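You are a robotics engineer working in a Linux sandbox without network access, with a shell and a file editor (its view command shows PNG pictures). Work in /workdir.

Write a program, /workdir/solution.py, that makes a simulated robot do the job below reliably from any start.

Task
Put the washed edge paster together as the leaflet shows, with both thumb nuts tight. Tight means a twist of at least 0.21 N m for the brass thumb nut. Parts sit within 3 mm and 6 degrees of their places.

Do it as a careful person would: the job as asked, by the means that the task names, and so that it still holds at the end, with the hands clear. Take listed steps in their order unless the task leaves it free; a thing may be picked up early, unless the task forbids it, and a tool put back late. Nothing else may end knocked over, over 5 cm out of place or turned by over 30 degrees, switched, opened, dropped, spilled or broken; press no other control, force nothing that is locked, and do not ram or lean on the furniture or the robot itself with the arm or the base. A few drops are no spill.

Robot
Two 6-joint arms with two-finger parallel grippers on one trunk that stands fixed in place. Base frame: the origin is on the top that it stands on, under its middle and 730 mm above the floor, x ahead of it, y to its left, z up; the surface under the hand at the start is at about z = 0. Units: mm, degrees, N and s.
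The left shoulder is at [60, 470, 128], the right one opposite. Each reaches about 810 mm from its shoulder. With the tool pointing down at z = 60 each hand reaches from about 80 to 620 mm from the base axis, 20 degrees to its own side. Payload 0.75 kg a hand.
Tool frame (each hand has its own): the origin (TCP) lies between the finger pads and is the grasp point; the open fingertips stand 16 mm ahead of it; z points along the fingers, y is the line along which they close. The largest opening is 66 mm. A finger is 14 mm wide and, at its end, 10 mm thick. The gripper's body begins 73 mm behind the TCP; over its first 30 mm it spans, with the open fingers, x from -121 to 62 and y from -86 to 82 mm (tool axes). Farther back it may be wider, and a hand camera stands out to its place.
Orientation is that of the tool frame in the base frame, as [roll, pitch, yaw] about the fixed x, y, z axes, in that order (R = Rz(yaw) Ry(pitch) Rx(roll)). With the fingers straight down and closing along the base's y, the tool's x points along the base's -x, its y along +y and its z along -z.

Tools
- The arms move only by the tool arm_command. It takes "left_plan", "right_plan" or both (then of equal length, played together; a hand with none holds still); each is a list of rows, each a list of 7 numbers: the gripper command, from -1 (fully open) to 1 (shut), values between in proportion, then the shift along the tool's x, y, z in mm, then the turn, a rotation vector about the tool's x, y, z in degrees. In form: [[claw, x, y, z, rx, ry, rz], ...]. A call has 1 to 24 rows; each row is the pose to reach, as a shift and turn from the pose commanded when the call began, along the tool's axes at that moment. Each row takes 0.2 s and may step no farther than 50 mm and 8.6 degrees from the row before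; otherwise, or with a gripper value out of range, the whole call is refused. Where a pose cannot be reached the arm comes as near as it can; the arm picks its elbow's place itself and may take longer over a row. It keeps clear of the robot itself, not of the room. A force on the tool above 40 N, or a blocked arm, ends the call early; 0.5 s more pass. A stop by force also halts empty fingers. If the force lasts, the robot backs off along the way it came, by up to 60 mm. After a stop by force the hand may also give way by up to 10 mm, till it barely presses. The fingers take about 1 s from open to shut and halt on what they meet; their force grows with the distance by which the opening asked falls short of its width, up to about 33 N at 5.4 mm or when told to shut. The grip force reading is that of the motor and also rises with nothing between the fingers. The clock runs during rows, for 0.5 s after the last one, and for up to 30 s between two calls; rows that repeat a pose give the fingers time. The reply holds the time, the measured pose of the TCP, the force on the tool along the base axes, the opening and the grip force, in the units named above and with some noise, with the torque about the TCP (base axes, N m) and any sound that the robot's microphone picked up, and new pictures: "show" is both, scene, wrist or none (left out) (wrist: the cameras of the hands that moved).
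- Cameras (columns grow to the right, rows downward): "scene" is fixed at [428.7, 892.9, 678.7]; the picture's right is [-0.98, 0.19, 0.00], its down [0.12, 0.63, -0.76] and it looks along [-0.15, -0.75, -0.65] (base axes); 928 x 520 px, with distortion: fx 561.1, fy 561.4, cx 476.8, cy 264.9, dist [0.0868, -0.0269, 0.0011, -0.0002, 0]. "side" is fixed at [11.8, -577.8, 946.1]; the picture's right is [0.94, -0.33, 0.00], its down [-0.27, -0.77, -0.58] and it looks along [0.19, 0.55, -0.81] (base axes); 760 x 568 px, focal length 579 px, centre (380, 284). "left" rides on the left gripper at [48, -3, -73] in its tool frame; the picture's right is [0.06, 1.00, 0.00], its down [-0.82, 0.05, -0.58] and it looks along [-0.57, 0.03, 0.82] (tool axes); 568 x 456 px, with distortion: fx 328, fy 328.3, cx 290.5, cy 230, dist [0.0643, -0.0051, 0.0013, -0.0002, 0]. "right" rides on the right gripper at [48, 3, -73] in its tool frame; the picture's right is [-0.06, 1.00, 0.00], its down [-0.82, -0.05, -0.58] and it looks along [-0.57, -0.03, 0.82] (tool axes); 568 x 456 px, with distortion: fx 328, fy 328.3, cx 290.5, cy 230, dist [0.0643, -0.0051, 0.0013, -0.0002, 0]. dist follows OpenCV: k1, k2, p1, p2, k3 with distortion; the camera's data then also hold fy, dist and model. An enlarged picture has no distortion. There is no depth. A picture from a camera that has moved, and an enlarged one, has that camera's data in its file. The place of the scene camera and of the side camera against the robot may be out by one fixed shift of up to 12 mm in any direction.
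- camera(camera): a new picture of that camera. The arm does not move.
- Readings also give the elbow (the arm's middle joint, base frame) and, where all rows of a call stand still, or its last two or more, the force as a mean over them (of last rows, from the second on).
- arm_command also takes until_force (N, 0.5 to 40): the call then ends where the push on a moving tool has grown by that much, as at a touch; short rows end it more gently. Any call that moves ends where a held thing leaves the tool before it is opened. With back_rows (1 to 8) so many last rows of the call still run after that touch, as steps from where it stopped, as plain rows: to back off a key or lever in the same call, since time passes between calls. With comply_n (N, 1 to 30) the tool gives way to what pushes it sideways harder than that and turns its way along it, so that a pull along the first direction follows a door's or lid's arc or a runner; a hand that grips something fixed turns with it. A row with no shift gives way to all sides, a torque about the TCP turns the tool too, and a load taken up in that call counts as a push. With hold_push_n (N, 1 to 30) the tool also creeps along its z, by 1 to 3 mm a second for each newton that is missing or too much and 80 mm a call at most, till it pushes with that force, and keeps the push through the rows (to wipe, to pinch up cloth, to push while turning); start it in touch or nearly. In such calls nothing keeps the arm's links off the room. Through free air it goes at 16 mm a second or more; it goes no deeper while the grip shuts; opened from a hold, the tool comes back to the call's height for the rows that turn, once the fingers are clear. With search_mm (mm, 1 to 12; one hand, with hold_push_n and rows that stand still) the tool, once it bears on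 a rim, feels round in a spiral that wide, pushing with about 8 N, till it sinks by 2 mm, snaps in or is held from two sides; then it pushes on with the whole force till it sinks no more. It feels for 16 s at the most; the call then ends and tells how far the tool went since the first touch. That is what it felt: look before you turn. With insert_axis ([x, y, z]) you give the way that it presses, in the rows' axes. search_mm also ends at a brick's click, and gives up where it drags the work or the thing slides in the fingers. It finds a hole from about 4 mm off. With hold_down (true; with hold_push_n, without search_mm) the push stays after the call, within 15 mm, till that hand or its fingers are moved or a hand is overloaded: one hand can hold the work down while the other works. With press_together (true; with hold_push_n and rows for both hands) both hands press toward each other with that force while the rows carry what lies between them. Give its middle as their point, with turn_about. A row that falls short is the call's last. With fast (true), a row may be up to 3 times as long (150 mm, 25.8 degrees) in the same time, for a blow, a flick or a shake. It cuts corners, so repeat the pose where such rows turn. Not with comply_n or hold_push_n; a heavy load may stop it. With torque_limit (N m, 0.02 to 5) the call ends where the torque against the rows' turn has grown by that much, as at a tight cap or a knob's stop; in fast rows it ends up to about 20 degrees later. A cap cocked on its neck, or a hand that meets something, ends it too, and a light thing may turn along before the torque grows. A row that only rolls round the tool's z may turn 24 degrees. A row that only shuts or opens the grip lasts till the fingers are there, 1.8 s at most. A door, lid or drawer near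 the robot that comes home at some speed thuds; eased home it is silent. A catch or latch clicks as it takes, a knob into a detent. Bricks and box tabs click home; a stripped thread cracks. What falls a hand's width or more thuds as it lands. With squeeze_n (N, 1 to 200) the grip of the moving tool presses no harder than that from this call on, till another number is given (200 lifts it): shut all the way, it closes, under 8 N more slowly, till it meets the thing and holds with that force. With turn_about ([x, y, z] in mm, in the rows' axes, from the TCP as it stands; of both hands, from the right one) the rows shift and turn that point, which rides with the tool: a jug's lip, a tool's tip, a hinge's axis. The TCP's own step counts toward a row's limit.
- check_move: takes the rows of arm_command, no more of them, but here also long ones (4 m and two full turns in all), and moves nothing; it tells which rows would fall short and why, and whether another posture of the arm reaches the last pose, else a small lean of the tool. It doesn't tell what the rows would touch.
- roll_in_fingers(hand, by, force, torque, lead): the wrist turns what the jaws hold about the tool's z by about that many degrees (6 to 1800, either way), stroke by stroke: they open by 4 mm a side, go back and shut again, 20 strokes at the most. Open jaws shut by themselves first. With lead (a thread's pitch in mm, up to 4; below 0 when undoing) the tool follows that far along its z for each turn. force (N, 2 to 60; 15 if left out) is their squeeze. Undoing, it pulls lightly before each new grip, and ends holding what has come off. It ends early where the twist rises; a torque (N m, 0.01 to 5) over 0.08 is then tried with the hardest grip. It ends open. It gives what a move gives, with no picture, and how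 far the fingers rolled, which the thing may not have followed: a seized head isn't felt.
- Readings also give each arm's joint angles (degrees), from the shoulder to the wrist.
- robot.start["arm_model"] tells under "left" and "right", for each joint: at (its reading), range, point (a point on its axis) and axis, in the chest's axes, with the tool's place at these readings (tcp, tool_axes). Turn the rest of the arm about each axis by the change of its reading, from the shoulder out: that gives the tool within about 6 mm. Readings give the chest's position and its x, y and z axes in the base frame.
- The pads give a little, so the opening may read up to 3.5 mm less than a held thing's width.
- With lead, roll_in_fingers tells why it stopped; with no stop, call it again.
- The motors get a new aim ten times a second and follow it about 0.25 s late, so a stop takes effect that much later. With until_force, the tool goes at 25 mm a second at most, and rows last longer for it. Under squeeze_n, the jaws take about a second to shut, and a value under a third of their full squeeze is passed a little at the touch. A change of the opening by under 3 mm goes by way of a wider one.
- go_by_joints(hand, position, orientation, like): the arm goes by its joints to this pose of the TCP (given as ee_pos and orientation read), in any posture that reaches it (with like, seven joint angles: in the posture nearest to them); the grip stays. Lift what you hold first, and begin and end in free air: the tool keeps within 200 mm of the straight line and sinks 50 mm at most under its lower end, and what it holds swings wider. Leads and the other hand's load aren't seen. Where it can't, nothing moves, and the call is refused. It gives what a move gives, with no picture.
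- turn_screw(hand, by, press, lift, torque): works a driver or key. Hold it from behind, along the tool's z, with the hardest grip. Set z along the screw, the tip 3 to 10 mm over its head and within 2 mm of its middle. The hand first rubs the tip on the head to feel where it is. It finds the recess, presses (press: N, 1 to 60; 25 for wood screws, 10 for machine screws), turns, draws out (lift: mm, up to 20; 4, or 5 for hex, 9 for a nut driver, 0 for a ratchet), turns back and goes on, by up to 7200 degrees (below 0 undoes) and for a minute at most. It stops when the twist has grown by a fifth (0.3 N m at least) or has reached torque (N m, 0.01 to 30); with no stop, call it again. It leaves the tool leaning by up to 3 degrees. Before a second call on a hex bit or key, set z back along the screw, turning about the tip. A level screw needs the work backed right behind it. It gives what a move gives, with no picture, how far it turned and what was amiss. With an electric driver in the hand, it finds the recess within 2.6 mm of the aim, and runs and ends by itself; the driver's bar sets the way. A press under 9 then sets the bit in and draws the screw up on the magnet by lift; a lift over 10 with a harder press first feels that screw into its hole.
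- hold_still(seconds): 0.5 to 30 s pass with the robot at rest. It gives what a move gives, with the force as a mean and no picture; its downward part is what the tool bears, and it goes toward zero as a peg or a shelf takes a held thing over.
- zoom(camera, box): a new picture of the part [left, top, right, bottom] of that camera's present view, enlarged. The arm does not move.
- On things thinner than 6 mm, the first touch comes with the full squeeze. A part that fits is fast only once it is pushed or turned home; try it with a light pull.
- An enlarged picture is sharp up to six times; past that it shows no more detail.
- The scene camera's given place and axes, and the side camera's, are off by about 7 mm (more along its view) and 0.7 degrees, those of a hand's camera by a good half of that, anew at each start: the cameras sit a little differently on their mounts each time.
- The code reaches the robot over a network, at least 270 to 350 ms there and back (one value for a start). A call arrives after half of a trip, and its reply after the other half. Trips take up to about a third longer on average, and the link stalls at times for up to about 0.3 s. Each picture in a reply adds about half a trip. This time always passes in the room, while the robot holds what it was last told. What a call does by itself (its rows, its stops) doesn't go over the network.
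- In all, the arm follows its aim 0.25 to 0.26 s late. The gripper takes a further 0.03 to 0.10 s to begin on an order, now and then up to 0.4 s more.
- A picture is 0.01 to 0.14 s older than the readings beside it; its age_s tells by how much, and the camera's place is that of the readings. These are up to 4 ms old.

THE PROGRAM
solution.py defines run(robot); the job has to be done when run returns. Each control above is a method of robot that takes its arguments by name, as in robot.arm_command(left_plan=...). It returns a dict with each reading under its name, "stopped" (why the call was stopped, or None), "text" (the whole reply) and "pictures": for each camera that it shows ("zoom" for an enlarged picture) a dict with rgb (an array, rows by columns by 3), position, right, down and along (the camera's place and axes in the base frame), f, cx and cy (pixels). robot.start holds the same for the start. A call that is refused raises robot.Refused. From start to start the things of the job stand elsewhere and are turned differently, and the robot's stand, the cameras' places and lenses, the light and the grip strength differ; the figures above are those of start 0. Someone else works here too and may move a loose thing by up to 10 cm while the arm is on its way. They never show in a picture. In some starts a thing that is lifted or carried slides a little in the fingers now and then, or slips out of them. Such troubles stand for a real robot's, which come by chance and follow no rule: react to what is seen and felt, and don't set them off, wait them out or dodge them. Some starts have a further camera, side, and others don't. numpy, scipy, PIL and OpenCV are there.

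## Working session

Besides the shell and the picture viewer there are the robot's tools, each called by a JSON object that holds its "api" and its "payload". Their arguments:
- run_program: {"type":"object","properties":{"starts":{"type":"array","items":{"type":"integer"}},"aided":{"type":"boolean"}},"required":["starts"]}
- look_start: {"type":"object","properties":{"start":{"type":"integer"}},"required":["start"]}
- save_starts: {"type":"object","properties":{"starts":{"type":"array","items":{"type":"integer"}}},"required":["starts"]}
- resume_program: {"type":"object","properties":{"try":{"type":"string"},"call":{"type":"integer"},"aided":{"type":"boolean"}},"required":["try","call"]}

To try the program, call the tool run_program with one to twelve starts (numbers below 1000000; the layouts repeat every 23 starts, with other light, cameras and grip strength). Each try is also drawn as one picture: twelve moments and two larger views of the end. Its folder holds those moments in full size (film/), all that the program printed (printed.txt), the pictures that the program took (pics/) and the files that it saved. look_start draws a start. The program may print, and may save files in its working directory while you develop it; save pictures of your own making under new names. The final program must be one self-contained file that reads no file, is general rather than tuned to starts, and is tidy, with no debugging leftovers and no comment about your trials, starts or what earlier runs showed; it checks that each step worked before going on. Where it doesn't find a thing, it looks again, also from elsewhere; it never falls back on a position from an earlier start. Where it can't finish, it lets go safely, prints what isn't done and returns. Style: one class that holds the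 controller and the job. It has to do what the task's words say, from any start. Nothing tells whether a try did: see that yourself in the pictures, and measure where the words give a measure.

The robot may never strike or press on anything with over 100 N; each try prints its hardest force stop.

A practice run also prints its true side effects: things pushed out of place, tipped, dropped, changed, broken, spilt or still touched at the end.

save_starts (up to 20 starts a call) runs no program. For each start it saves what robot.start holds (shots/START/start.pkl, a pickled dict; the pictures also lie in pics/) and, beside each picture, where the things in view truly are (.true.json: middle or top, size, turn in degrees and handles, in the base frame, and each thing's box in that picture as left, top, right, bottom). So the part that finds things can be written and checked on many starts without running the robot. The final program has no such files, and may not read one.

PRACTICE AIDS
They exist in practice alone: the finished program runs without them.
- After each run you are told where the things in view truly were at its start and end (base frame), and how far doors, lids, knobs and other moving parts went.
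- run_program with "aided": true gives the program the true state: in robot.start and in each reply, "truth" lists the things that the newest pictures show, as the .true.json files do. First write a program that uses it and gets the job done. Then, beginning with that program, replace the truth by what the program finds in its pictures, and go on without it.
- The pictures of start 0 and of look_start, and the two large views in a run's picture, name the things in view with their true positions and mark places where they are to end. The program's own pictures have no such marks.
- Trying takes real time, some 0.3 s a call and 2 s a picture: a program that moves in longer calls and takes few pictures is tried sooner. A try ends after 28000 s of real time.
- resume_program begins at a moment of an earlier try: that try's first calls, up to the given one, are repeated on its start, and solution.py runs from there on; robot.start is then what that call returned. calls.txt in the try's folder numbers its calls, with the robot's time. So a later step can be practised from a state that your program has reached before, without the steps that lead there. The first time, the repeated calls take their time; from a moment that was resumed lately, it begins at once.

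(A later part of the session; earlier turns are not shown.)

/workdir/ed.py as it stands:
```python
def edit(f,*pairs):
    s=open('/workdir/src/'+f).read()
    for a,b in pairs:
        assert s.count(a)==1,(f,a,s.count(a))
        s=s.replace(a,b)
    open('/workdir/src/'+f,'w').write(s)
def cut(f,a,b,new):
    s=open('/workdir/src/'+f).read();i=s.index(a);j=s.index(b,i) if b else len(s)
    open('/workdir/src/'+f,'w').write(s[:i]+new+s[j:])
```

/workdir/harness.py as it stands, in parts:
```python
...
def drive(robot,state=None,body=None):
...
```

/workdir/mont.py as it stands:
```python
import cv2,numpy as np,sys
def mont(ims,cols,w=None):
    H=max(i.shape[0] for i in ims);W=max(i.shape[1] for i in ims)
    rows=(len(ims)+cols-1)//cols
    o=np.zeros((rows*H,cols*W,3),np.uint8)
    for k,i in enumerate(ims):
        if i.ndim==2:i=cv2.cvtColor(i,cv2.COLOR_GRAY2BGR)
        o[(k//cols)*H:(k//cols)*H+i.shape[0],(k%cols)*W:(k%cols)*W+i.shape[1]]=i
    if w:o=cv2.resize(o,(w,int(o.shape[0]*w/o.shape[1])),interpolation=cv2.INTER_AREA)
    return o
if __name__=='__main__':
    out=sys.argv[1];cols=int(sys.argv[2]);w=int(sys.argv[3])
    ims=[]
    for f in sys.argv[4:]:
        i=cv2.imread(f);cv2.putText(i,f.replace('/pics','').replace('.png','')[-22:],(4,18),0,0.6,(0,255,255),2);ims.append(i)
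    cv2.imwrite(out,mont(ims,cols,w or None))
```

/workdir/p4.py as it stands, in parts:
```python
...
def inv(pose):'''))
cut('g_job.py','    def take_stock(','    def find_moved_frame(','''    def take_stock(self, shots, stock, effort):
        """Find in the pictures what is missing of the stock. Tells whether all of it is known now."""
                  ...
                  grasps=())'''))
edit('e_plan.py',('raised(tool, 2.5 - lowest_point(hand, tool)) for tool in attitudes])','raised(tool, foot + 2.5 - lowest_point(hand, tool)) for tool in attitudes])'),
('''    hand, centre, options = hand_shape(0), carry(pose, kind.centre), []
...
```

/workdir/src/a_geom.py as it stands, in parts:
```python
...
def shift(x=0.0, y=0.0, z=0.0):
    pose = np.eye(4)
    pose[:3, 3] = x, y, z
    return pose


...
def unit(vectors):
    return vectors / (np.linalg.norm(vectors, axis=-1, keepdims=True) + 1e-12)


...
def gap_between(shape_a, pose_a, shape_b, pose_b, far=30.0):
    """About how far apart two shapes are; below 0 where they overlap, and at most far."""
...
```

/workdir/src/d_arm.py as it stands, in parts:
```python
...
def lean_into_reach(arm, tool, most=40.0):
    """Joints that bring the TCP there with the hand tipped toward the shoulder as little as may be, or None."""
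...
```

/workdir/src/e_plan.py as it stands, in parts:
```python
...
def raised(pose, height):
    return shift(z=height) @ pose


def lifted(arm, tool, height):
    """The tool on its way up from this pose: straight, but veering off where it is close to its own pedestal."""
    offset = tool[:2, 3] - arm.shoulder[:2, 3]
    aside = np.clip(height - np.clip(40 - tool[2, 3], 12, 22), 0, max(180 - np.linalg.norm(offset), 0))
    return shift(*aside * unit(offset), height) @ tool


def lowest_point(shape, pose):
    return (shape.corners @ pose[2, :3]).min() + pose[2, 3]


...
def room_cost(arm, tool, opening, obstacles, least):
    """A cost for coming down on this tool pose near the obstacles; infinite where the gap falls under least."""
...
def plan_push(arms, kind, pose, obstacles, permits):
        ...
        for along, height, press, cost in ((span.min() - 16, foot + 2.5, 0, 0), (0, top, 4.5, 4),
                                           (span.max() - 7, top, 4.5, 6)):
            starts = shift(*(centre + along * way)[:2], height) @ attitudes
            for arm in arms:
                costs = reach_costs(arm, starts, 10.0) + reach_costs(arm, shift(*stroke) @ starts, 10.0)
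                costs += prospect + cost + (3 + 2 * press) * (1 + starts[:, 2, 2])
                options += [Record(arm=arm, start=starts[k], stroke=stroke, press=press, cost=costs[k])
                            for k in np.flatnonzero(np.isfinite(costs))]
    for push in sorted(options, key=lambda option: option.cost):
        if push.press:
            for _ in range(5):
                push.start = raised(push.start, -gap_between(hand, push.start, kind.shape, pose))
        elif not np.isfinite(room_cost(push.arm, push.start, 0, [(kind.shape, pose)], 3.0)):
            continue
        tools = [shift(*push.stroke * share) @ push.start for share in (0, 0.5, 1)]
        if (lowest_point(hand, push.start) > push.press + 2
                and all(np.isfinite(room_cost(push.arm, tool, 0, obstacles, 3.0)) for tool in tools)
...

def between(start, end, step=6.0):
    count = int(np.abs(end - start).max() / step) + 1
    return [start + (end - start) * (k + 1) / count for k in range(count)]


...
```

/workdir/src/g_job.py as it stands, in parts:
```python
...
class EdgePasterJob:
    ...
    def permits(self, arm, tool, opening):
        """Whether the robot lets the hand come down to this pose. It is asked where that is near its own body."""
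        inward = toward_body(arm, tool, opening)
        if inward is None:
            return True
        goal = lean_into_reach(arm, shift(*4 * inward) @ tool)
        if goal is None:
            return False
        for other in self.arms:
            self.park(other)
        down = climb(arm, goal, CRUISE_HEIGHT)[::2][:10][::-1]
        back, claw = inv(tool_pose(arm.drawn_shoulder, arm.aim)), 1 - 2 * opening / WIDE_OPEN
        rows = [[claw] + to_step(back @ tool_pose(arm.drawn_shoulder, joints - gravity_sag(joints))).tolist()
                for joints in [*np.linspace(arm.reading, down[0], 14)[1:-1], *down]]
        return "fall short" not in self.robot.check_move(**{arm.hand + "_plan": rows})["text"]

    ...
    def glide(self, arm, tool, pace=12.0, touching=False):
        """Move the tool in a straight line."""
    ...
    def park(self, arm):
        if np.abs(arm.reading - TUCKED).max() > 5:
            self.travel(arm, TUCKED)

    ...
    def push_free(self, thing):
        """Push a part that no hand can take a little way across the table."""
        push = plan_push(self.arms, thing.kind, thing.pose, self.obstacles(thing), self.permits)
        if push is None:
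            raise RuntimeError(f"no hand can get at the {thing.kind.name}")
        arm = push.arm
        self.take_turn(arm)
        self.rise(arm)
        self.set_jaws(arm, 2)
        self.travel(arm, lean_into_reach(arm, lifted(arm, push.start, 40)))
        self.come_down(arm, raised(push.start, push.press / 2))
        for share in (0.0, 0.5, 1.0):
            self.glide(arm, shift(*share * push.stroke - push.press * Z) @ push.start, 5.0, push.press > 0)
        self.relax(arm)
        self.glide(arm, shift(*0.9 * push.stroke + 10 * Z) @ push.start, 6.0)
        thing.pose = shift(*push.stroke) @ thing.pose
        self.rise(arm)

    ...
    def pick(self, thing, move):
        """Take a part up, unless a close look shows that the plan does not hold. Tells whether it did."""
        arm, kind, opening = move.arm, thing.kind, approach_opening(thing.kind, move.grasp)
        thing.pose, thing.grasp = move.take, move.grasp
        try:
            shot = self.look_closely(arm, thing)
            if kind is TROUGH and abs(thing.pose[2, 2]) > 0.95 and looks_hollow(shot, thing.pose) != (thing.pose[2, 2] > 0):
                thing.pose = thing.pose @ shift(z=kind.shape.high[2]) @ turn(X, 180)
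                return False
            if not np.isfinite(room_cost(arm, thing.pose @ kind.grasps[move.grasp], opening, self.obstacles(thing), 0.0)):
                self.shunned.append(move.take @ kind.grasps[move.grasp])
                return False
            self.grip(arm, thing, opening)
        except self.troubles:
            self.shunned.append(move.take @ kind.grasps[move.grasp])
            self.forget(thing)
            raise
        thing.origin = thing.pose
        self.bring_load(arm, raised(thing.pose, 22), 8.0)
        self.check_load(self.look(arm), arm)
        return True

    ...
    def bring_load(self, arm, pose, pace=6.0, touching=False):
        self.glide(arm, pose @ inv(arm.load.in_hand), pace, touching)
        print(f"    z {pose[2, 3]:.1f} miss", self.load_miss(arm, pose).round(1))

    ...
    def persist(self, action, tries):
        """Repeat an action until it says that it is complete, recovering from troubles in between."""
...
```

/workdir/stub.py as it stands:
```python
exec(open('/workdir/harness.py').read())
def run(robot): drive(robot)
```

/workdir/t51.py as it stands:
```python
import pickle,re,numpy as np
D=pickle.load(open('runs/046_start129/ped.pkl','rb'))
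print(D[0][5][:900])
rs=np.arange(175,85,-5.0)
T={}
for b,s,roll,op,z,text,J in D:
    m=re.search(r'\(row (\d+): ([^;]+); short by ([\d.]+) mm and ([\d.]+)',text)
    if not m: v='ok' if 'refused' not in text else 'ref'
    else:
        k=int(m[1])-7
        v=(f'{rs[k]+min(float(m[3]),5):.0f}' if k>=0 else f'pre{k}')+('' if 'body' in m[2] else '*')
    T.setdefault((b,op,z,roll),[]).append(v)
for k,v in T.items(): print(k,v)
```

```bash
cd /workdir; sed -i 's/046_start129/051_start129/; s/T.setdefault((b,op,z,roll),\[\])/T.setdefault((b,roll,s),[])/' t51.py; python3 t51.py
```

```text
right hand would fall short: row 15, 16, 17, 18, 19, 20, 21, 22, 23, 24 (row 15: the arm would meet the robot's body; short by 4.0 mm and 0.0 degrees; no clear posture reaches the last pose from here)
(-25, 0, 0) ['139', '139', '135', '125', '120', '120', 'ok', 'ok']
(-25, 90, 0) ['175', '175', '175', '175', '160', '160', '104', 'ok']
(-25, 180, 0) ['pre-1*', 'pre-1*', 'pre-1*', 'pre-1*', 'pre-1*', 'pre-1*', 'pre-1*', 'pre-1*']
(-25, 0, 20) ['115', '115', '115', '120', '120', '120', 'ok', 'ok']
(-25, 90, 20) ['160', '160', '160', '160', '160', '105', 'ok', 'ok']
(-25, 180, 20) ['pre-1*', 'pre-1*', 'pre-1*', 'pre-1*', 'pre-1*', 'pre-1*', 'pre-1*', 'pre-1*']
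(-25, 0, 40) ['99', '105', '115', '118', '118', '118', 'ok', 'ok']
(-25, 90, 40) ['150', '150', '150', '150', '149', '95', 'ok', 'ok']
(-25, 180, 40) ['pre-1*', 'pre-1*', 'pre-1*', 'pre-1*', 'pre-1*', 'pre-1*', 'pre-1*', 'pre-1*']
(-25, 0, 60) ['ok', '95', '115', '115', '115', '115', 'ok', 'ok']
(-25, 90, 60) ['140', '140', '140', '140', '100', '100', '100', 'ok']
(-25, 180, 60) ['pre-1*', 'pre-1*', 'pre-1*', 'pre-1*', 'pre-1*', 'pre-1*', 'pre-1*', 'pre-1*']
(0, 0, 0) ['135', '135', '135', '125', '119', '119', 'ok', 'ok']
(0, 90, 0) ['170', '170', '169', '168', '153', '150', '104', 'ok']
(0, 180, 0) ['pre-1*', 'pre-1*', 'pre-1*', 'pre-1*', 'pre-1*', 'pre-1*', 'pre-1*', 'pre-1*']
(0, 0, 20) ['115', '115', '115', '119', '119', '119', 'ok', 'ok']
(0, 90, 20) ['150', '150', '150', '150', '150', '105', 'ok', 'ok']
(0, 180, 20) ['pre-1*', 'pre-1*', 'pre-1*', 'pre-1*', 'pre-1*', 'pre-1*', 'pre-1*', 'pre-1*']
(0, 0, 40) ['99', '105', '114', '115', '115', '115', 'ok', 'ok']
(0, 90, 40) ['140', '140', '140', '140', '139', '95', 'ok', 'ok']
(0, 180, 40) ['pre-1*', 'pre-1*', 'pre-1*', 'pre-1*', 'pre-1*', 'pre-1*', 'pre-1*', 'pre-1*']
(0, 0, 60) ['ok', '95', '114', '115', '115', '114', 'ok', 'ok']
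(0, 90, 60) ['130', '130', '130', '130', 'ok', '93', '93', 'ok']
(0, 180, 60) ['pre-1*', 'pre-1*', 'pre-1*', 'pre-1*', 'pre-1*', 'pre-1*', 'pre-1*', 'pre-1*']
(50, 0, 0) ['139', '139', '125', '125', '120', '120', 'ok', 'ok']
(50, 90, 0) ['175', '175', '173', '174', '160', '159', '104', 'ok']
(50, 180, 0) ['pre-1*', 'pre-1*', 'pre-1*', 'pre-1*', 'pre-1*', 'pre-1*', 'pre-1*', 'pre-1*']
(50, 0, 20) ['115', '115', '118', '120', '120', '120', 'ok', 'ok']
(50, 90, 20) ['155', '155', '155', '155', '155', '105', 'ok', 'ok']
(50, 180, 20) ['pre-2*', 'pre-2*', 'pre-2*', 'pre-2*', 'pre-2*', 'pre-2*', 'pre-2*', 'pre-2*']
(50, 0, 40) ['100', '105', '115', '119', '119', '115', 'ok', 'ok']
(50, 90, 40) ['149', '150', '150', '149', '143', '95', 'ok', 'ok']
(50, 180, 40) ['pre-2*', 'pre-2*', 'pre-2*', 'pre-2*', 'pre-2*', 'pre-2*', 'pre-2*', 'pre-2*']
(50, 0, 60) ['ok', '95', '115', '115', '115', '115', 'ok', 'ok']
(50, 90, 60) ['138', '138', '138', '135', '99', '100', '100', 'ok']
(50, 180, 60) ['pre-1*', 'pre-1*', 'pre-1*', 'pre-1*', 'pre-1*', 'pre-1*', 'pre-1*', 'pre-1*']
```

```bash
cd /workdir; python3 - <<'E'
from ed import *
cut('e_plan.py','def lifted(','def lowest_point','''def lifted(arm, tool, height):
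    """The tool on its way up from this pose: straight up, but close to its own pedestal backward and then outward."""
    offset = tool[:2, 3] - arm.shoulder[:2, 3]
    lack = max(180 - np.linalg.norm(offset), 0)
    backward = min(height, 22, lack / 2) * tool[:2, 2] / min(tool[2, 2], -0.6)
    return shift(*backward + np.clip(height - 22, 0, lack) * unit(offset), height) @ tool


''')
cut('g_job.py','        goal = lean_into_reach(arm, shift(*4 * inward) @ tool)','        back, claw = inv','''        down = [lean_into_reach(arm, shift(*4 * inward) @ lifted(arm, tool, height))
                for height in (140, 105, 80, 60, 45, 32, 22, 14, 7, 0)]
        if any(joints is None for joints in down):
            return False
        for other in self.arms:
            self.park(other)
''')
edit('g_job.py',('self.bring_load(arm, raised(thing.pose, 22), 8.0)','self.glide(arm, lifted(arm, thing.pose @ inv(thing.in_hand), 22), 8.0)'),
('self.glide(arm, shift(*0.9 * push.stroke + 10 * Z) @ push.start, 6.0)','self.glide(arm, shift(*0.9 * push.stroke + 10 * Z) @ push.start, 6.0)'))
E
cat > solution.py <<'E'
exec(open('/workdir/harness.py').read())
def body(job):
    print('The end',job.persist(functools.partial(job.advance,*STEPS[6]),12))
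def run(robot): drive(robot,state='/workdir/runs/045_start129/f/state550.pkl',body=body)
E
```

```text
(no output)
```

{"api": "resume_program", "payload": {"try": "045_start129", "call": 550, "aided": true}}

```text
start 129: the program ran to its end; ended at 1201 s after 99 calls; force stops 0; side effects: none; picture: runs/052_start129/film.png
truly, at the start (base frame, mm): edge paster frame middle [400.0, -23.0, 59.0], turned 103.0 degrees; white paste trough middle [232.0, 171.0, 13.0], turned -117.0 degrees; brass bearing middle [446.0, 214.0, 12.0], turned 132.0 degrees; blue bearing middle [319.0, 424.0, 17.0], turned 5.0 degrees; keeper plate middle [241.0, -92.0, 6.0], turned -91.0 degrees; brass bearing middle [73.0, 185.0, 12.0], turned 58.0 degrees; blue bearing middle [127.0, 20.0, 17.0], turned -71.0 degrees; keeper plate middle [276.0, -316.0, 6.0], turned -12.0 degrees; steel paste roller middle [399.0, -267.0, 34.0], turned -101.0 degrees; grey rubber roller middle [247.0, -291.0, 15.0], turned 71.0 degrees; red paste wiper middle [122.0, -47.0, 38.0], turned 164.0 degrees; yellow feed table middle [408.0, 347.0, 39.0], turned -24.0 degrees; brass thumb nut middle [236.0, -147.0, 9.0], turned -133.0 degrees; brass thumb nut middle [222.0, -465.0, 9.0], turned 140.0 degrees; roller cradle middle [435.0, -264.0, 18.0], turned -101.0 degrees; leaflet middle [624.0, -50.0, 133.0], turned -90.0 degrees
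truly, at the end (base frame, mm): edge paster frame middle [400.0, -23.0, 59.0], turned 103.0 degrees; white paste trough middle [392.0, -26.0, 27.0], turned 103.0 degrees; brass bearing middle [374.0, 50.0, 46.0], turned 103.0 degrees; blue bearing middle [374.0, 51.0, 75.0], turned 103.0 degrees; keeper plate middle [375.0, 50.0, 99.0], turned -77.0 degrees; brass bearing middle [410.0, -102.0, 46.0], turned 103.0 degrees; blue bearing middle [410.0, -101.0, 75.0], turned -77.0 degrees; keeper plate middle [410.0, -100.0, 99.0], turned -77.0 degrees; steel paste roller middle [390.0, -15.0, 52.0], turned 103.0 degrees; grey rubber roller middle [392.0, -24.0, 86.0], turned 103.0 degrees; red paste wiper middle [122.0, -47.0, 38.0], turned 164.0 degrees; yellow feed table middle [408.0, 347.0, 39.0], turned -24.0 degrees; brass thumb nut middle [387.0, -106.0, 113.0], turned 21.0 degrees; brass thumb nut middle [352.0, 46.0, 113.0], turned 59.0 degrees; leaflet middle [624.0, -50.0, 133.0], turned -90.0 degrees; roller cradle middle [435.0, -264.0, 18.0], turned -101.0 degrees
The end True 
real 174 cpu 5 calls 649
```

```bash
cd /workdir; head -30 runs/052_start129/log.txt | cut -c1-200; cat > solution.py <<'E'
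exec(open('/workdir/harness.py').read())
def body(job):
    print('The end',job.persist(functools.partial(job.advance,*STEPS[6]),20))
def run(robot): drive(robot,state='/workdir/runs/045_start124/f/state502.pkl',body=body)
E
```

```text
== call 550 t=0 thumb nut
  thumb nut: 0.79@[ 166. -520.   -0.] 0.76@[ 164. -520.   17.] 0.70@[ 158. -517.    6.]
thumb nut: right hand, cost 4.7, to the frame
[1][2]  thumb nut: 0.98 of 216 [-0.1  1.9  0.1  7.7  0.   1.3]
  at the part [-0.9 -0.2 -1.   0.   0.1  0.1]
  closed to 26.6 on 27.5
[3][4]  held thumb nut: 0.78 of 185 [ 0.2 -0.2  0.2 -0.1 -5.3 -0.1] 26.6
  vantage [9, 17, 0, 34, 31, 0, 25, 15, 20]
[5][6]  held thumb nut: 0.81 of 185 [ 0.6  0.  -0.5  0.1 -3.8 -0. ] 26.6
[7][8]  frame: 0.95 of 212 [ 0.2 -0.5  0.1 -0.   0.   0.1]
  room 8.8
    z 143.1 miss [ 0.3  0.3 -2.3 -0.2 -0.   0. ]
    z 132.1 miss [ 0.9 -0.6 -0.1 -0.1 -0.1  0. ]
[9][10]  held thumb nut: 0.80 of 185 [-0.7 -0.   0.6  0.1  3.5  0.1] 26.6
[11][12]  frame: 0.95 of 293 [ 0.1  0.6  0.  -0.1  0.  -0. ]
  room 9.3
    z 124.0 miss [-0.8 -0.5 -0.3 -0.2 -0.  -0.2]
    lining up [-0.8 -0.5  4.7] [-0.2 -0.  -0.2]
    lining up [-0.2  0.2  4.2] [-0.2 -0.1 -0.1]
    dip 4.5 0.0 z 119.0 [ 0.2  0.3 -1.3 -0.6  0.1 -0.1]
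    dip 4 3.5 z 119.0 [-0.5  0.6 -4.7 -0.8  0.4  0.1]
    z 111.5 miss [ 0.3  0.4  1.5  0.2 -0.3 -0.1]
== call 589 t=1069.8 thumb nut
[13][14]  frame: 0.93 of 400 [-0.  -0.2  0.2 -0.  -0.  -0. ]
[15][16]  seated thumb nut: 0.80 of 216 [ 0.2 -0.   0.5 -0.1 -0.2  0. ]
== call 592 t=1072.7 thumb nut
[17][18]  frame: 0.85 of 384 [-0.3 -0.3  0.3  0.  -0.  -0. ]
    at the nut [-1.  -0.5 21.5]
    at the nut [ 0.3 -0.4  8.3]
    at the nut [-0.4  0.4  2.9]
```

{"api": "resume_program", "payload": {"try": "045_start124", "call": 502, "aided": true}}

```text
start 124: the program ran to its end; ended at 1103 s after 129 calls; force stops 0; side effects: none; picture: runs/053_start124/film.png
truly, at the start (base frame, mm): edge paster frame middle [322.0, -98.0, 59.0], turned -86.0 degrees; white paste trough middle [157.0, 186.0, 13.0], turned -17.0 degrees; brass bearing middle [75.0, 297.0, 12.0], turned -130.0 degrees; blue bearing middle [274.0, 63.0, 17.0], turned -168.0 degrees; keeper plate middle [173.0, -195.0, 6.0], turned 78.0 degrees; brass bearing middle [470.0, 12.0, 12.0], turned -132.0 degrees; blue bearing middle [456.0, 298.0, 17.0], turned -90.0 degrees; keeper plate middle [176.0, -280.0, 6.0], turned -1.0 degrees; steel paste roller middle [358.0, -410.0, 34.0], turned -71.0 degrees; grey rubber roller middle [471.0, -160.0, 15.0], turned -108.0 degrees; red paste wiper middle [165.0, 95.0, 38.0], turned -162.0 degrees; yellow feed table middle [379.0, 99.0, 39.0], turned -13.0 degrees; brass thumb nut middle [256.0, -555.0, 9.0], turned 66.0 degrees; brass thumb nut middle [222.0, -387.0, 9.0], turned -49.0 degrees; roller cradle middle [388.0, -389.0, 18.0], turned -71.0 degrees; leaflet middle [624.0, -100.0, 133.0], turned -90.0 degrees
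truly, at the end (base frame, mm): edge paster frame middle [322.0, -98.0, 59.0], turned -86.0 degrees; white paste trough middle [329.0, -98.0, 27.0], turned -86.0 degrees; brass bearing middle [324.0, -21.0, 46.0], turned 94.0 degrees; blue bearing middle [336.0, -176.0, 75.0], turned 94.0 degrees; keeper plate middle [335.0, -175.0, 99.0], turned -86.0 degrees; brass bearing middle [336.0, -175.0, 46.0], turned 94.0 degrees; blue bearing middle [324.0, -19.0, 75.0], turned 94.0 degrees; keeper plate middle [325.0, -20.0, 99.0], turned 94.0 degrees; steel paste roller middle [331.0, -108.0, 52.0], turned -86.0 degrees; grey rubber roller middle [330.0, -99.0, 86.0], turned -86.0 degrees; red paste wiper middle [165.0, 95.0, 38.0], turned -162.0 degrees; yellow feed table middle [379.0, 99.0, 39.0], turned -13.0 degrees; brass thumb nut middle [347.0, -18.0, 113.0], turned -71.0 degrees; brass thumb nut middle [359.0, -174.0, 113.0], turned 14.0 degrees; letter a block middle [323.0, 486.0, 14.0], turned -90.0 degrees; letter e block middle [255.0, 486.0, 14.0], turned -96.0 degrees
The end True 
real 175 cpu 3 calls 631
```

```bash
cd /workdir; python3 - <<'E'
from ed import *
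cut('e_plan.py','    for push in sorted(options, key=lambda option: option.cost):','def between','''    asked = 0
    for push in sorted(options, key=lambda option: option.cost):
        if push.press:
            for _ in range(5):
                push.start = raised(push.start, -gap_between(hand, push.start, kind.shape, pose))
        elif not np.isfinite(room_cost(push.arm, push.start, 0, [(kind.shape, pose)], 3.0)):
            continue
        tools = [shift(*push.stroke * share) @ push.start for share in (0, 0.5, 1)]
        if (lowest_point(hand, push.start) > push.press + 2
                and all(np.isfinite(room_cost(push.arm, tool, 0, obstacles, 3.0)) for tool in tools)):
            if all(permits(push.arm, tool, 0) for tool in tools):
                return push
            asked += 1
            if asked > 600:
                break
    return None


''')
E
cp stub.py solution.py
```

```text
(no output)
```

{"api": "run_program", "payload": {"starts": [131,132,133,134,135,136,137,138], "aided": true}}

```text
start 131: the program ran to its end; ended at 1445 s after 753 calls; force stops 0; side effects: none; picture: runs/054_start131/film.png
truly, at the start (base frame, mm): edge paster frame middle [314.0, 30.0, 59.0], turned -89.0 degrees; white paste trough middle [420.0, 227.0, 13.0], turned 7.0 degrees; brass bearing middle [457.0, 319.0, 12.0], turned -19.0 degrees; blue bearing middle [430.0, 139.0, 17.0], turned 103.0 degrees; keeper plate middle [406.0, -143.0, 6.0], turned 46.0 degrees; brass bearing middle [376.0, 446.0, 12.0], turned -7.0 degrees; blue bearing middle [201.0, 408.0, 17.0], turned -108.0 degrees; keeper plate middle [204.0, -317.0, 6.0], turned -6.0 degrees; steel paste roller middle [299.0, -431.0, 21.0], turned 163.0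 degrees; grey rubber roller middle [200.0, -213.0, 15.0], turned -154.0 degrees; red paste wiper middle [162.0, 292.0, 38.0], turned -131.0 degrees; yellow feed table middle [278.0, 283.0, 39.0], turned 131.0 degrees; brass thumb nut middle [162.0, -36.0, 9.0], turned 74.0 degrees; brass thumb nut middle [133.0, -311.0, 9.0], turned 62.0 degrees; roller cradle middle [395.0, -270.0, 18.0], turned -90.0 degrees; leaflet middle [617.0, 48.0, 133.0], turned -89.0 degrees
truly, at the end (base frame, mm): edge paster frame middle [314.0, 30.0, 59.0], turned -89.0 degrees; white paste trough middle [322.0, 30.0, 27.0], turned -89.0 degrees; brass bearing middle [320.0, 107.0, 46.0], turned -89.0 degrees; blue bearing middle [320.0, 107.0, 75.0], turned -89.0 degrees; keeper plate middle [323.0, -49.0, 99.0], turned -89.0 degrees; brass bearing middle [322.0, -49.0, 46.0], turned -89.0 degrees; blue bearing middle [322.0, -49.0, 75.0], turned 91.0 degrees; keeper plate middle [321.0, 107.0, 99.0], turned 90.0 degrees; steel paste roller middle [322.0, 19.0, 52.0], turned -89.0 degrees; grey rubber roller middle [321.0, 28.0, 86.0], turned 91.0 degrees; red paste wiper middle [359.0, 29.0, 52.0], turned -89.0 degrees; yellow feed table middle [272.0, 29.0, 53.0], turned -89.0 degrees; brass thumb nut middle [344.0, 108.0, 113.0], turned 128.0 degrees; brass thumb nut middle [345.0, -48.0, 113.0], turned -179.0 degrees; letter a block middle [323.0, 586.0, 14.0], turned -90.0 degrees; letter e block middle [255.0, 586.0, 14.0], turned -96.0 degrees
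Trouble: the brass bearing is not where it was.
Trouble: the frame is not where it was.
Trouble: the frame was not found again.
The edge paster is put together, and both thumb nuts are tight. 
real 1284 cpu 127 calls 753

start 132: the program ran to its end; ended at 1235 s after 652 calls; force stops 0; side effects: none; picture: runs/054_start132/film.png
truly, at the start (base frame, mm): edge paster frame middle [186.0, -66.0, 59.0], turned -22.0 degrees; white paste trough middle [339.0, 301.0, 13.0], turned -3.0 degrees; brass bearing middle [332.0, 116.0, 12.0], turned 67.0 degrees; blue bearing middle [398.0, 18.0, 17.0], turned 166.0 degrees; keeper plate middle [49.0, -222.0, 6.0], turned 100.0 degrees; brass bearing middle [453.0, 45.0, 12.0], turned -8.0 degrees; blue bearing middle [83.0, 109.0, 17.0], turned -79.0 degrees; keeper plate middle [207.0, -235.0, 6.0], turned 177.0 degrees; steel paste roller middle [496.0, -394.0, 26.0], turned -20.0 degrees; grey rubber roller middle [224.0, -396.0, 15.0], turned 98.0 degrees; red paste wiper middle [284.0, 193.0, 38.0], turned -1.0 degrees; yellow feed table middle [60.0, 200.0, 39.0], turned 9.0 degrees; brass thumb nut middle [367.0, -148.0, 9.0], turned -176.0 degrees; brass thumb nut middle [320.0, -222.0, 9.0], turned -87.0 degrees; letter a block middle [323.0, 486.0, 14.0], turned -90.0 degrees; letter e block middle [255.0, 486.0, 14.0], turned -96.0 degrees
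truly, at the end (base frame, mm): edge paster frame middle [186.0, -66.0, 59.0], turned -22.0 degrees; white paste trough middle [189.0, -58.0, 27.0], turned 158.0 degrees; brass bearing middle [116.0, -29.0, 46.0], turned -22.0 degrees; blue bearing middle [261.0, -89.0, 75.0], turned 158.0 degrees; keeper plate middle [117.0, -30.0, 99.0], turned 157.0 degrees; brass bearing middle [262.0, -89.0, 46.0], turned -22.0 degrees; blue bearing middle [116.0, -29.0, 75.0], turned 158.0 degrees; keeper plate middle [261.0, -89.0, 99.0], turned 157.0 degrees; steel paste roller middle [197.0, -62.0, 52.0], turned -22.0 degrees; grey rubber roller middle [189.0, -59.0, 86.0], turned -22.0 degrees; red paste wiper middle [203.0, -26.0, 52.0], turned -22.0 degrees; yellow feed table middle [170.0, -105.0, 53.0], turned -22.0 degrees; brass thumb nut middle [270.0, -67.0, 113.0], turned 144.0 degrees; brass thumb nut middle [126.0, -8.0, 113.0], turned 174.0 degrees; letter a block middle [323.0, 486.0, 14.0], turned -90.0 degrees; letter h block middle [323.0, 548.0, 14.0], turned -82.0 degrees
Trouble: the blue bearing is not where it was.
Trouble: the right hand was held up: stopped in row 8 (right hand): the held thing left the tool; the commanded pose is now the measured one.
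The edge paster is put together, and both thumb nuts are tight. 
real 1130 cpu 115 calls 652

start 133: the program ran to its end; ended at 1495 s after 886 calls; force stops 0; side effects: none; picture: runs/054_start133/film.png
truly, at the start (base frame, mm): edge paster frame middle [312.0, -108.0, 59.0], turned 4.0 degrees; white paste trough middle [265.0, 62.0, 13.0], turned -44.0 degrees; brass bearing middle [288.0, 161.0, 12.0], turned -101.0 degrees; blue bearing middle [176.0, 356.0, 17.0], turned 9.0 degrees; keeper plate middle [58.0, -326.0, 6.0], turned -179.0 degrees; brass bearing middle [436.0, 165.0, 12.0], turned 180.0 degrees; blue bearing middle [92.0, 189.0, 17.0], turned -140.0 degrees; keeper plate middle [537.0, -362.0, 6.0], turned -76.0 degrees; steel paste roller middle [316.0, -343.0, 34.0], turned -103.0 degrees; grey rubber roller middle [238.0, -287.0, 15.0], turned 106.0 degrees; red paste wiper middle [442.0, 67.0, 38.0], turned -139.0 degrees; yellow feed table middle [426.0, 312.0, 39.0], turned 14.0 degrees; brass thumb nut middle [475.0, -125.0, 9.0], turned -163.0 degrees; brass thumb nut middle [139.0, -286.0, 9.0], turned -174.0 degrees; roller cradle middle [353.0, -341.0, 18.0], turned -103.0 degrees; leaflet middle [623.0, -70.0, 133.0], turned -90.0 degrees
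truly, at the end (base frame, mm): edge paster frame middle [312.0, -108.0, 59.0], turned 4.0 degrees; white paste trough middle [312.0, -101.0, 27.0], turned 4.0 degrees; brass bearing middle [234.0, -106.0, 46.0], turned 4.0 degrees; blue bearing middle [388.0, -95.0, 75.0], turned -176.0 degrees; keeper plate middle [390.0, -94.0, 99.0], turned 4.0 degrees; brass bearing middle [389.0, -95.0, 46.0], turned -176.0 degrees; blue bearing middle [233.0, -106.0, 75.0], turned 4.0 degrees; keeper plate middle [233.0, -106.0, 99.0], turned 4.0 degrees; steel paste roller middle [321.0, -100.0, 52.0], turned 4.0 degrees; grey rubber roller middle [310.0, -100.0, 86.0], turned -176.0 degrees; red paste wiper middle [309.0, -64.0, 52.0], turned 4.0 degrees; yellow feed table middle [315.0, -151.0, 53.0], turned 4.0 degrees; brass thumb nut middle [387.0, -72.0, 113.0], turned -43.0 degrees; brass thumb nut middle [232.0, -83.0, 113.0], turned -66.0 degrees; letter a block middle [323.0, 486.0, 14.0], turned -90.0 degrees; letter h block middle [323.0, 548.0, 14.0], turned -82.0 degrees
Trouble: the right hand was held up: stopped in row 10 (right hand): the held thing left the tool; the commanded pose is now the measured one.
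The edge paster is put together, and both thumb nuts are tight. 
real 1385 cpu 172 calls 886

start 134: the program ran to its end; ended at 1148 s after 622 calls; force stops 0; side effects: none; picture: runs/054_start134/film.png
truly, at the start (base frame, mm): edge paster frame middle [293.0, -74.0, 59.0], turned -3.0 degrees; white paste trough middle [94.0, 114.0, 13.0], turned -32.0 degrees; brass bearing middle [393.0, 372.0, 12.0], turned -118.0 degrees; blue bearing middle [100.0, 202.0, 17.0], turned -93.0 degrees; keeper plate middle [108.0, -295.0, 6.0], turned -167.0 degrees; brass bearing middle [233.0, 135.0, 12.0], turned 100.0 degrees; blue bearing middle [117.0, 16.0, 17.0], turned -117.0 degrees; keeper plate middle [232.0, -572.0, 6.0], turned -178.0 degrees; steel paste roller middle [338.0, -410.0, 34.0], turned -99.0 degrees; grey rubber roller middle [459.0, -465.0, 15.0], turned 54.0 degrees; red paste wiper middle [303.0, -228.0, 38.0], turned -11.0 degrees; yellow feed table middle [326.0, 121.0, 39.0], turned 162.0 degrees; brass thumb nut middle [156.0, -218.0, 9.0], turned -103.0 degrees; brass thumb nut middle [220.0, -359.0, 9.0], turned -131.0 degrees; letter a block middle [273.0, 486.0, 14.0], turned -90.0 degrees; letter h block middle [273.0, 548.0, 14.0], turned -82.0 degrees
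truly, at the end (base frame, mm): edge paster frame middle [294.0, -76.0, 59.0], turned -4.0 degrees; white paste trough middle [294.0, -68.0, 27.0], turned -4.0 degrees; brass bearing middle [217.0, -63.0, 46.0], turned 176.0 degrees; blue bearing middle [217.0, -63.0, 75.0], turned -4.0 degrees; keeper plate middle [372.0, -74.0, 99.0], turned -4.0 degrees; brass bearing middle [373.0, -73.0, 46.0], turned -4.0 degrees; blue bearing middle [373.0, -73.0, 75.0], turned -4.0 degrees; keeper plate middle [216.0, -63.0, 99.0], turned -4.0 degrees; steel paste roller middle [305.0, -69.0, 52.0], turned -4.0 degrees; grey rubber roller middle [294.0, -68.0, 86.0], turned 176.0 degrees; red paste wiper middle [297.0, -31.0, 52.0], turned -4.0 degrees; yellow feed table middle [290.0, -117.0, 53.0], turned -4.0 degrees; brass thumb nut middle [218.0, -40.0, 113.0], turned 61.0 degrees; brass thumb nut middle [374.0, -50.0, 113.0], turned 73.0 degrees; letter a block middle [273.0, 486.0, 14.0], turned -90.0 degrees; roller cradle middle [375.0, -406.0, 18.0], turned -99.0 degrees
The edge paster is put together, and both thumb nuts are tight. 
real 1064 cpu 99 calls 622

start 135: the program ran to its end; ended at 1211 s after 672 calls; force stops 0; side effects: none; picture: runs/054_start135/film.png
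truly, at the start (base frame, mm): edge paster frame middle [259.0, 20.0, 59.0], turned -172.0 degrees; white paste trough middle [442.0, -63.0, 13.0], turned -99.0 degrees; brass bearing middle [159.0, 211.0, 12.0], turned -58.0 degrees; blue bearing middle [251.0, 293.0, 17.0], turned 3.0 degrees; keeper plate middle [160.0, -241.0, 6.0], turned 85.0 degrees; brass bearing middle [214.0, 463.0, 12.0], turned -51.0 degrees; blue bearing middle [454.0, 188.0, 17.0], turned 64.0 degrees; keeper plate middle [111.0, -127.0, 6.0], turned 132.0 degrees; steel paste roller middle [286.0, -465.0, 21.0], turned 55.0 degrees; grey rubber roller middle [465.0, -293.0, 21.0], turned 2.0 degrees; red paste wiper middle [331.0, 291.0, 38.0], turned -67.0 degrees; yellow feed table middle [324.0, 409.0, 39.0], turned -10.0 degrees; brass thumb nut middle [310.0, -108.0, 9.0], turned 173.0 degrees; brass thumb nut middle [101.0, -349.0, 9.0], turned 15.0 degrees; roller cradle middle [389.0, -290.0, 18.0], turned -89.0 degrees; leaflet middle [620.0, -9.0, 133.0], turned -91.0 degrees
truly, at the end (base frame, mm): edge paster frame middle [259.0, 19.0, 59.0], turned -173.0 degrees; white paste trough middle [260.0, 10.0, 27.0], turned -173.0 degrees; brass bearing middle [183.0, 2.0, 46.0], turned 7.0 degrees; blue bearing middle [182.0, 1.0, 75.0], turned 7.0 degrees; keeper plate middle [337.0, 19.0, 99.0], turned 8.0 degrees; brass bearing middle [337.0, 20.0, 46.0], turned 7.0 degrees; blue bearing middle [337.0, 20.0, 75.0], turned -173.0 degrees; keeper plate middle [182.0, 0.0, 99.0], turned 7.0 degrees; steel paste roller middle [250.0, 10.0, 52.0], turned -173.0 degrees; grey rubber roller middle [261.0, 10.0, 86.0], turned 7.0 degrees; red paste wiper middle [264.0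, -25.0, 52.0], turned -173.0 degrees; yellow feed table middle [254.0, 60.0, 53.0], turned -173.0 degrees; brass thumb nut middle [186.0, -22.0, 113.0], turned -145.0 degrees; brass thumb nut middle [340.0, -2.0, 113.0], turned 139.0 degrees; letter a block middle [323.0, 586.0, 14.0], turned -90.0 degrees; letter e block middle [255.0, 586.0, 14.0], turned -96.0 degrees
The thumb nut does not sit right.
The edge paster is put together, and both thumb nuts are tight. 
real 1093 cpu 103 calls 672

start 136: the program ran to its end; ended at 1224 s after 613 calls; force stops 0; side effects: none; picture: runs/054_start136/film.png
truly, at the start (base frame, mm): edge paster frame middle [224.0, 8.0, 59.0], turned 106.0 degrees; white paste trough middle [267.0, 206.0, 13.0], turned -171.0 degrees; brass bearing middle [397.0, 22.0, 12.0], turned -51.0 degrees; blue bearing middle [311.0, 494.0, 17.0], turned 116.0 degrees; keeper plate middle [444.0, -106.0, 6.0], turned -129.0 degrees; brass bearing middle [364.0, 156.0, 12.0], turned 173.0 degrees; blue bearing middle [462.0, 101.0, 17.0], turned -85.0 degrees; keeper plate middle [230.0, -216.0, 6.0], turned -64.0 degrees; steel paste roller middle [310.0, -483.0, 21.0], turned 121.0 degrees; grey rubber roller middle [449.0, -168.0, 17.0], turned -78.0 degrees; red paste wiper middle [171.0, 206.0, 38.0], turned -109.0 degrees; yellow feed table middle [429.0, 265.0, 39.0], turned 9.0 degrees; brass thumb nut middle [43.0, -243.0, 9.0], turned -57.0 degrees; brass thumb nut middle [570.0, -268.0, 9.0], turned 23.0 degrees; roller cradle middle [377.0, -269.0, 18.0], turned -91.0 degrees; leaflet middle [612.0, 3.0, 133.0], turned -86.0 degrees
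truly, at the end (base frame, mm): edge paster frame middle [224.0, 8.0, 59.0], turned 106.0 degrees; white paste trough middle [215.0, 5.0, 27.0], turned 106.0 degrees; brass bearing middle [238.0, -70.0, 46.0], turned -74.0 degrees; blue bearing middle [238.0, -69.0, 75.0], turned -74.0 degrees; keeper plate middle [193.0, 80.0, 99.0], turned -73.0 degrees; brass bearing middle [193.0, 81.0, 46.0], turned 106.0 degrees; blue bearing middle [193.0, 81.0, 75.0], turned 107.0 degrees; keeper plate middle [238.0, -68.0, 99.0], turned -74.0 degrees; steel paste roller middle [213.0, 15.0, 52.0], turned 107.0 degrees; grey rubber roller middle [215.0, 6.0, 86.0], turned 106.0 degrees; red paste wiper middle [181.0, -4.0, 52.0], turned 106.0 degrees; yellow feed table middle [264.0, 21.0, 53.0], turned 106.0 degrees; brass thumb nut middle [216.0, -75.0, 113.0], turned 151.0 degrees; brass thumb nut middle [172.0, 74.0, 113.0], turned 32.0 degrees; letter a block middle [323.0, 586.0, 14.0], turned -90.0 degrees; letter e block middle [255.0, 586.0, 14.0], turned -96.0 degrees
The edge paster is put together, and both thumb nuts are tight. 
real 1114 cpu 135 calls 613

start 137: the program ran to its end; ended at 1250 s after 617 calls; force stops 0; side effects: none; picture: runs/054_start137/film.png
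truly, at the start (base frame, mm): edge paster frame middle [294.0, 24.0, 59.0], turned -85.0 degrees; white paste trough middle [104.0, 13.0, 13.0], turned -62.0 degrees; brass bearing middle [361.0, 276.0, 12.0], turned -27.0 degrees; blue bearing middle [325.0, 367.0, 17.0], turned -69.0 degrees; keeper plate middle [439.0, 101.0, 6.0], turned 49.0 degrees; brass bearing middle [92.0, 171.0, 12.0], turned -122.0 degrees; blue bearing middle [285.0, 233.0, 17.0], turned -70.0 degrees; keeper plate middle [439.0, -109.0, 6.0], turned -145.0 degrees; steel paste roller middle [388.0, -281.0, 34.0], turned -74.0 degrees; grey rubber roller middle [204.0, -291.0, 15.0], turned 122.0 degrees; red paste wiper middle [407.0, 402.0, 38.0], turned -80.0 degrees; yellow feed table middle [543.0, 302.0, 39.0], turned -25.0 degrees; brass thumb nut middle [194.0, -343.0, 9.0], turned -2.0 degrees; brass thumb nut middle [163.0, -96.0, 9.0], turned 111.0 degrees; roller cradle middle [419.0, -262.0, 18.0], turned -74.0 degrees; leaflet middle [616.0, -10.0, 133.0], turned -89.0 degrees
truly, at the end (base frame, mm): edge paster frame middle [294.0, 25.0, 59.0], turned -85.0 degrees; white paste trough middle [302.0, 26.0, 27.0], turned 95.0 degrees; brass bearing middle [296.0, 103.0, 46.0], turned 94.0 degrees; blue bearing middle [308.0, -53.0, 75.0], turned 95.0 degrees; keeper plate middle [295.0, 104.0, 99.0], turned -86.0 degrees; brass bearing middle [308.0, -52.0, 46.0], turned 95.0 degrees; blue bearing middle [295.0, 104.0, 75.0], turned 95.0 degrees; keeper plate middle [309.0, -52.0, 99.0], turned 95.0 degrees; steel paste roller middle [303.0, 16.0, 52.0], turned -85.0 degrees; grey rubber roller middle [302.0, 25.0, 86.0], turned -85.0 degrees; red paste wiper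 middle [338.0, 28.0, 52.0], turned -86.0 degrees; yellow feed table middle [251.0, 21.0, 53.0], turned -85.0 degrees; brass thumb nut middle [331.0, -51.0, 113.0], turned -121.0 degrees; brass thumb nut middle [318.0, 105.0, 113.0], turned 124.0 degrees; letter a block middle [323.0, 586.0, 14.0], turned -90.0 degrees; letter e block middle [255.0, 586.0, 14.0], turned -96.0 degrees
The edge paster is put together, and both thumb nuts are tight. 
real 1092 cpu 92 calls 617

start 138: the program ran to its end; ended at 1585 s after 880 calls; force stops 0; side effects: none; picture: runs/054_start138/film.png
truly, at the start (base frame, mm): edge paster frame middle [329.0, 101.0, 59.0], turned 171.0 degrees; white paste trough middle [240.0, 433.0, 13.0], turned 95.0 degrees; brass bearing middle [66.0, 139.0, 12.0], turned -67.0 degrees; blue bearing middle [450.0, 336.0, 17.0], turned 89.0 degrees; keeper plate middle [196.0, -53.0, 6.0], turned 14.0 degrees; brass bearing middle [85.0, 196.0, 12.0], turned 81.0 degrees; blue bearing middle [149.0, 157.0, 17.0], turned 165.0 degrees; keeper plate middle [455.0, -298.0, 6.0], turned 29.0 degrees; steel paste roller middle [268.0, -259.0, 34.0], turned -99.0 degrees; grey rubber roller middle [423.0, -123.0, 15.0], turned 89.0 degrees; red paste wiper middle [399.0, 522.0, 38.0], turned -144.0 degrees; yellow feed table middle [374.0, 274.0, 39.0], turned -71.0 degrees; brass thumb nut middle [316.0, -430.0, 9.0], turned 77.0 degrees; brass thumb nut middle [390.0, -123.0, 9.0], turned -177.0 degrees; roller cradle middle [304.0, -255.0, 18.0], turned -99.0 degrees; leaflet middle [574.0, 50.0, 133.0], turned -90.0 degrees
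truly, at the end (base frame, mm): edge paster frame middle [329.0, 101.0, 59.0], turned 171.0 degrees; white paste trough middle [328.0, 93.0, 27.0], turned 171.0 degrees; brass bearing middle [251.0, 105.0, 46.0], turned -9.0 degrees; blue bearing middle [405.0, 81.0, 75.0], turned 171.0 degrees; keeper plate middle [405.0, 80.0, 99.0], turned 171.0 degrees; brass bearing middle [404.0, 81.0, 46.0], turned 171.0 degrees; blue bearing middle [251.0, 105.0, 75.0], turned 171.0 degrees; keeper plate middle [249.0, 104.0, 99.0], turned -9.0 degrees; steel paste roller middle [318.0, 94.0, 52.0], turned 171.0 degrees; grey rubber roller middle [327.0, 93.0, 86.0], turned 171.0 degrees; red paste wiper middle [322.0, 56.0, 52.0], turned 171.0 degrees; yellow feed table middle [336.0, 143.0, 53.0], turned 171.0 degrees; brass thumb nut middle [247.0, 82.0, 113.0], turned -21.0 degrees; brass thumb nut middle [401.0, 58.0, 113.0], turned 101.0 degrees; letter a block middle [273.0, 636.0, 14.0], turned -90.0 degrees; brown bag bundle middle [140.0, -650.0, 71.0], turned -90.0 degrees
Trouble: the thumb nut does not go in.
The edge paster is put together, and both thumb nuts are tight. 
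real 1467 cpu 152 calls 880
```

```bash
cd /workdir; cat lg.sh; ./lg.sh 054_start131 "frame is not where" 14 30 | cut -c1-170
```

```text
#!/bin/bash
# lg.sh run pattern before after
sed 's/\[[0-9]*\]//g' runs/$1/log.txt | grep -n -m${5:-1} -B$3 -A$4 "$2" | cut -c1-170
442-== call 614 t=1187.4 feed table
443-feed table: left hand, cost 0.1, to the frame
444-  feed table: 0.80 of 400 [-0.3  0.5 -0.4  0.1  0.1  0.1]
445-  at the part [ 0.2  0.3  0.3 -0.3  0.   0.1]
446-  closed to 7.1 on 8
447-  held feed table: 0.82 of 400 [-1.1  0.  -0.3  0.   0.6 -0. ] 7.1
448-  vantage [0, 17, 0]
449-  held feed table: 0.76 of 400 [ 0.1 -0.   0.1 -0.2 -0.1  0.1] 7.1
450-  frame: 0.81 of 284 [-0.5  0.2  0.  -0.  -0.  -0.2]
451-  room 26.9
452-    z 132.0 miss [-0.9  0.4 -0.3 -0.3 -0.1 -0.4]
453-    z 39.0 miss [-0.5  0.1  1.8 -0.1 -0.1 -0.1]
454-  held feed table: 0.78 of 400 [ 0.3  0.  -0.1 -0.  -0.3 -0.2] 7.1
455-  frame: 0.33 of 143 [ 0.5 -0.  -0.   0.  -0.  -0.1]
456:Trouble: the frame is not where it was.
457-  frame again: [np.float32(0.51), np.float32(0.52), np.float32(0.45), np.float32(0.24)] [-0.3  0.3  0.1  0.1 -0.  -0. ]
458-  frame again: [np.float32(0.06), np.float32(0.23), np.float32(0.03), np.float32(0.01)] [  -0.5    0.3    0.1   -0.     0.  -179.9]
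459-Trouble: the frame was not found again.
460-  frame again: [np.float32(0.61), np.float32(0.56), np.float32(0.48), np.float32(0.04)] [ 0.  -0.   0.1 -0.  -0.1  0.1]
461-  held feed table: 0.77 of 400 [-0.4  0.   2.4  0.1 -2.5  0.1] 7.1
462-    z 16.0 miss [ 0.4 -0.3  0.1 -0.2 -0.1  0.1]
463-    z 8.0 miss [-0.5  0.2 -0.3 -0.1 -0.1 -0.1]
464-    z 3.0 miss [-0.6  1.3 -0.1  0.4  0.2  0.1]
465-    z -1.5 miss [ 0.5  0.4  1.3  0.  -0.2 -0.1]
466-== call 679 t=1312.8 feed table
467-feed table: left hand, cost 0.1, to the frame
468-  feed table: 0.80 of 400 [ 1.   1.3 -0.8  0.2  0.   0. ]
469-  at the part [ 0.2 -0.5 -0.1 -0.   0.3 -0.2]
470-  closed to 7.1 on 8
471-  held feed table: 0.80 of 400 [-1.   0.  -0.6 -0.  -0.1 -0.1] 7.1
472-  vantage [0, 16, 1]
473-  held feed table: 0.77 of 400 [ 0.4 -0.   5.9 -0.1 -1.3  0.2] 7.1
474-  frame: 0.75 of 272 [-0.1  0.1 -0.1 -0.  -0.  -0.1]
475-  room 29.6
476-    z 131.9 miss [-0.7  0.7  0.1  0.  -0.  -0.2]
477-    z 38.9 miss [ 0.5  0.4 -0.3 -0.   0.  -0.1]
478-  held feed table: 0.71 of 400 [-0.5  0.1 -0.1  0.   0.2 -0.4] 7.1
479-  frame: 0.65 of 92 [ 0.3  0.1 -0.2  0.  -0.   0.1]
480-  room 29.0
481-    z 30.8 miss [ 0.3  0.5 -0.5  0.  -0.1  0.1]
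482-    lining up [0.3 0.4 4.5] [ 0.  -0.1  0.1]
483-    lining up [-0.4  0.1  2.4] [ 0.2  0.1 -0.3]
484-    dip 4.5 0.0 z 25.8 [-0.5 -0.1 -0.5  0.5  0.3 -0.3]
485-    dip 4 3.5 z 25.8 [-2.3  0.6 -4.8  0.9  0.5 -0.4]
486-    z 13.3 miss [-1.7  0.2  1.1  0.  -0.   0. ]
```

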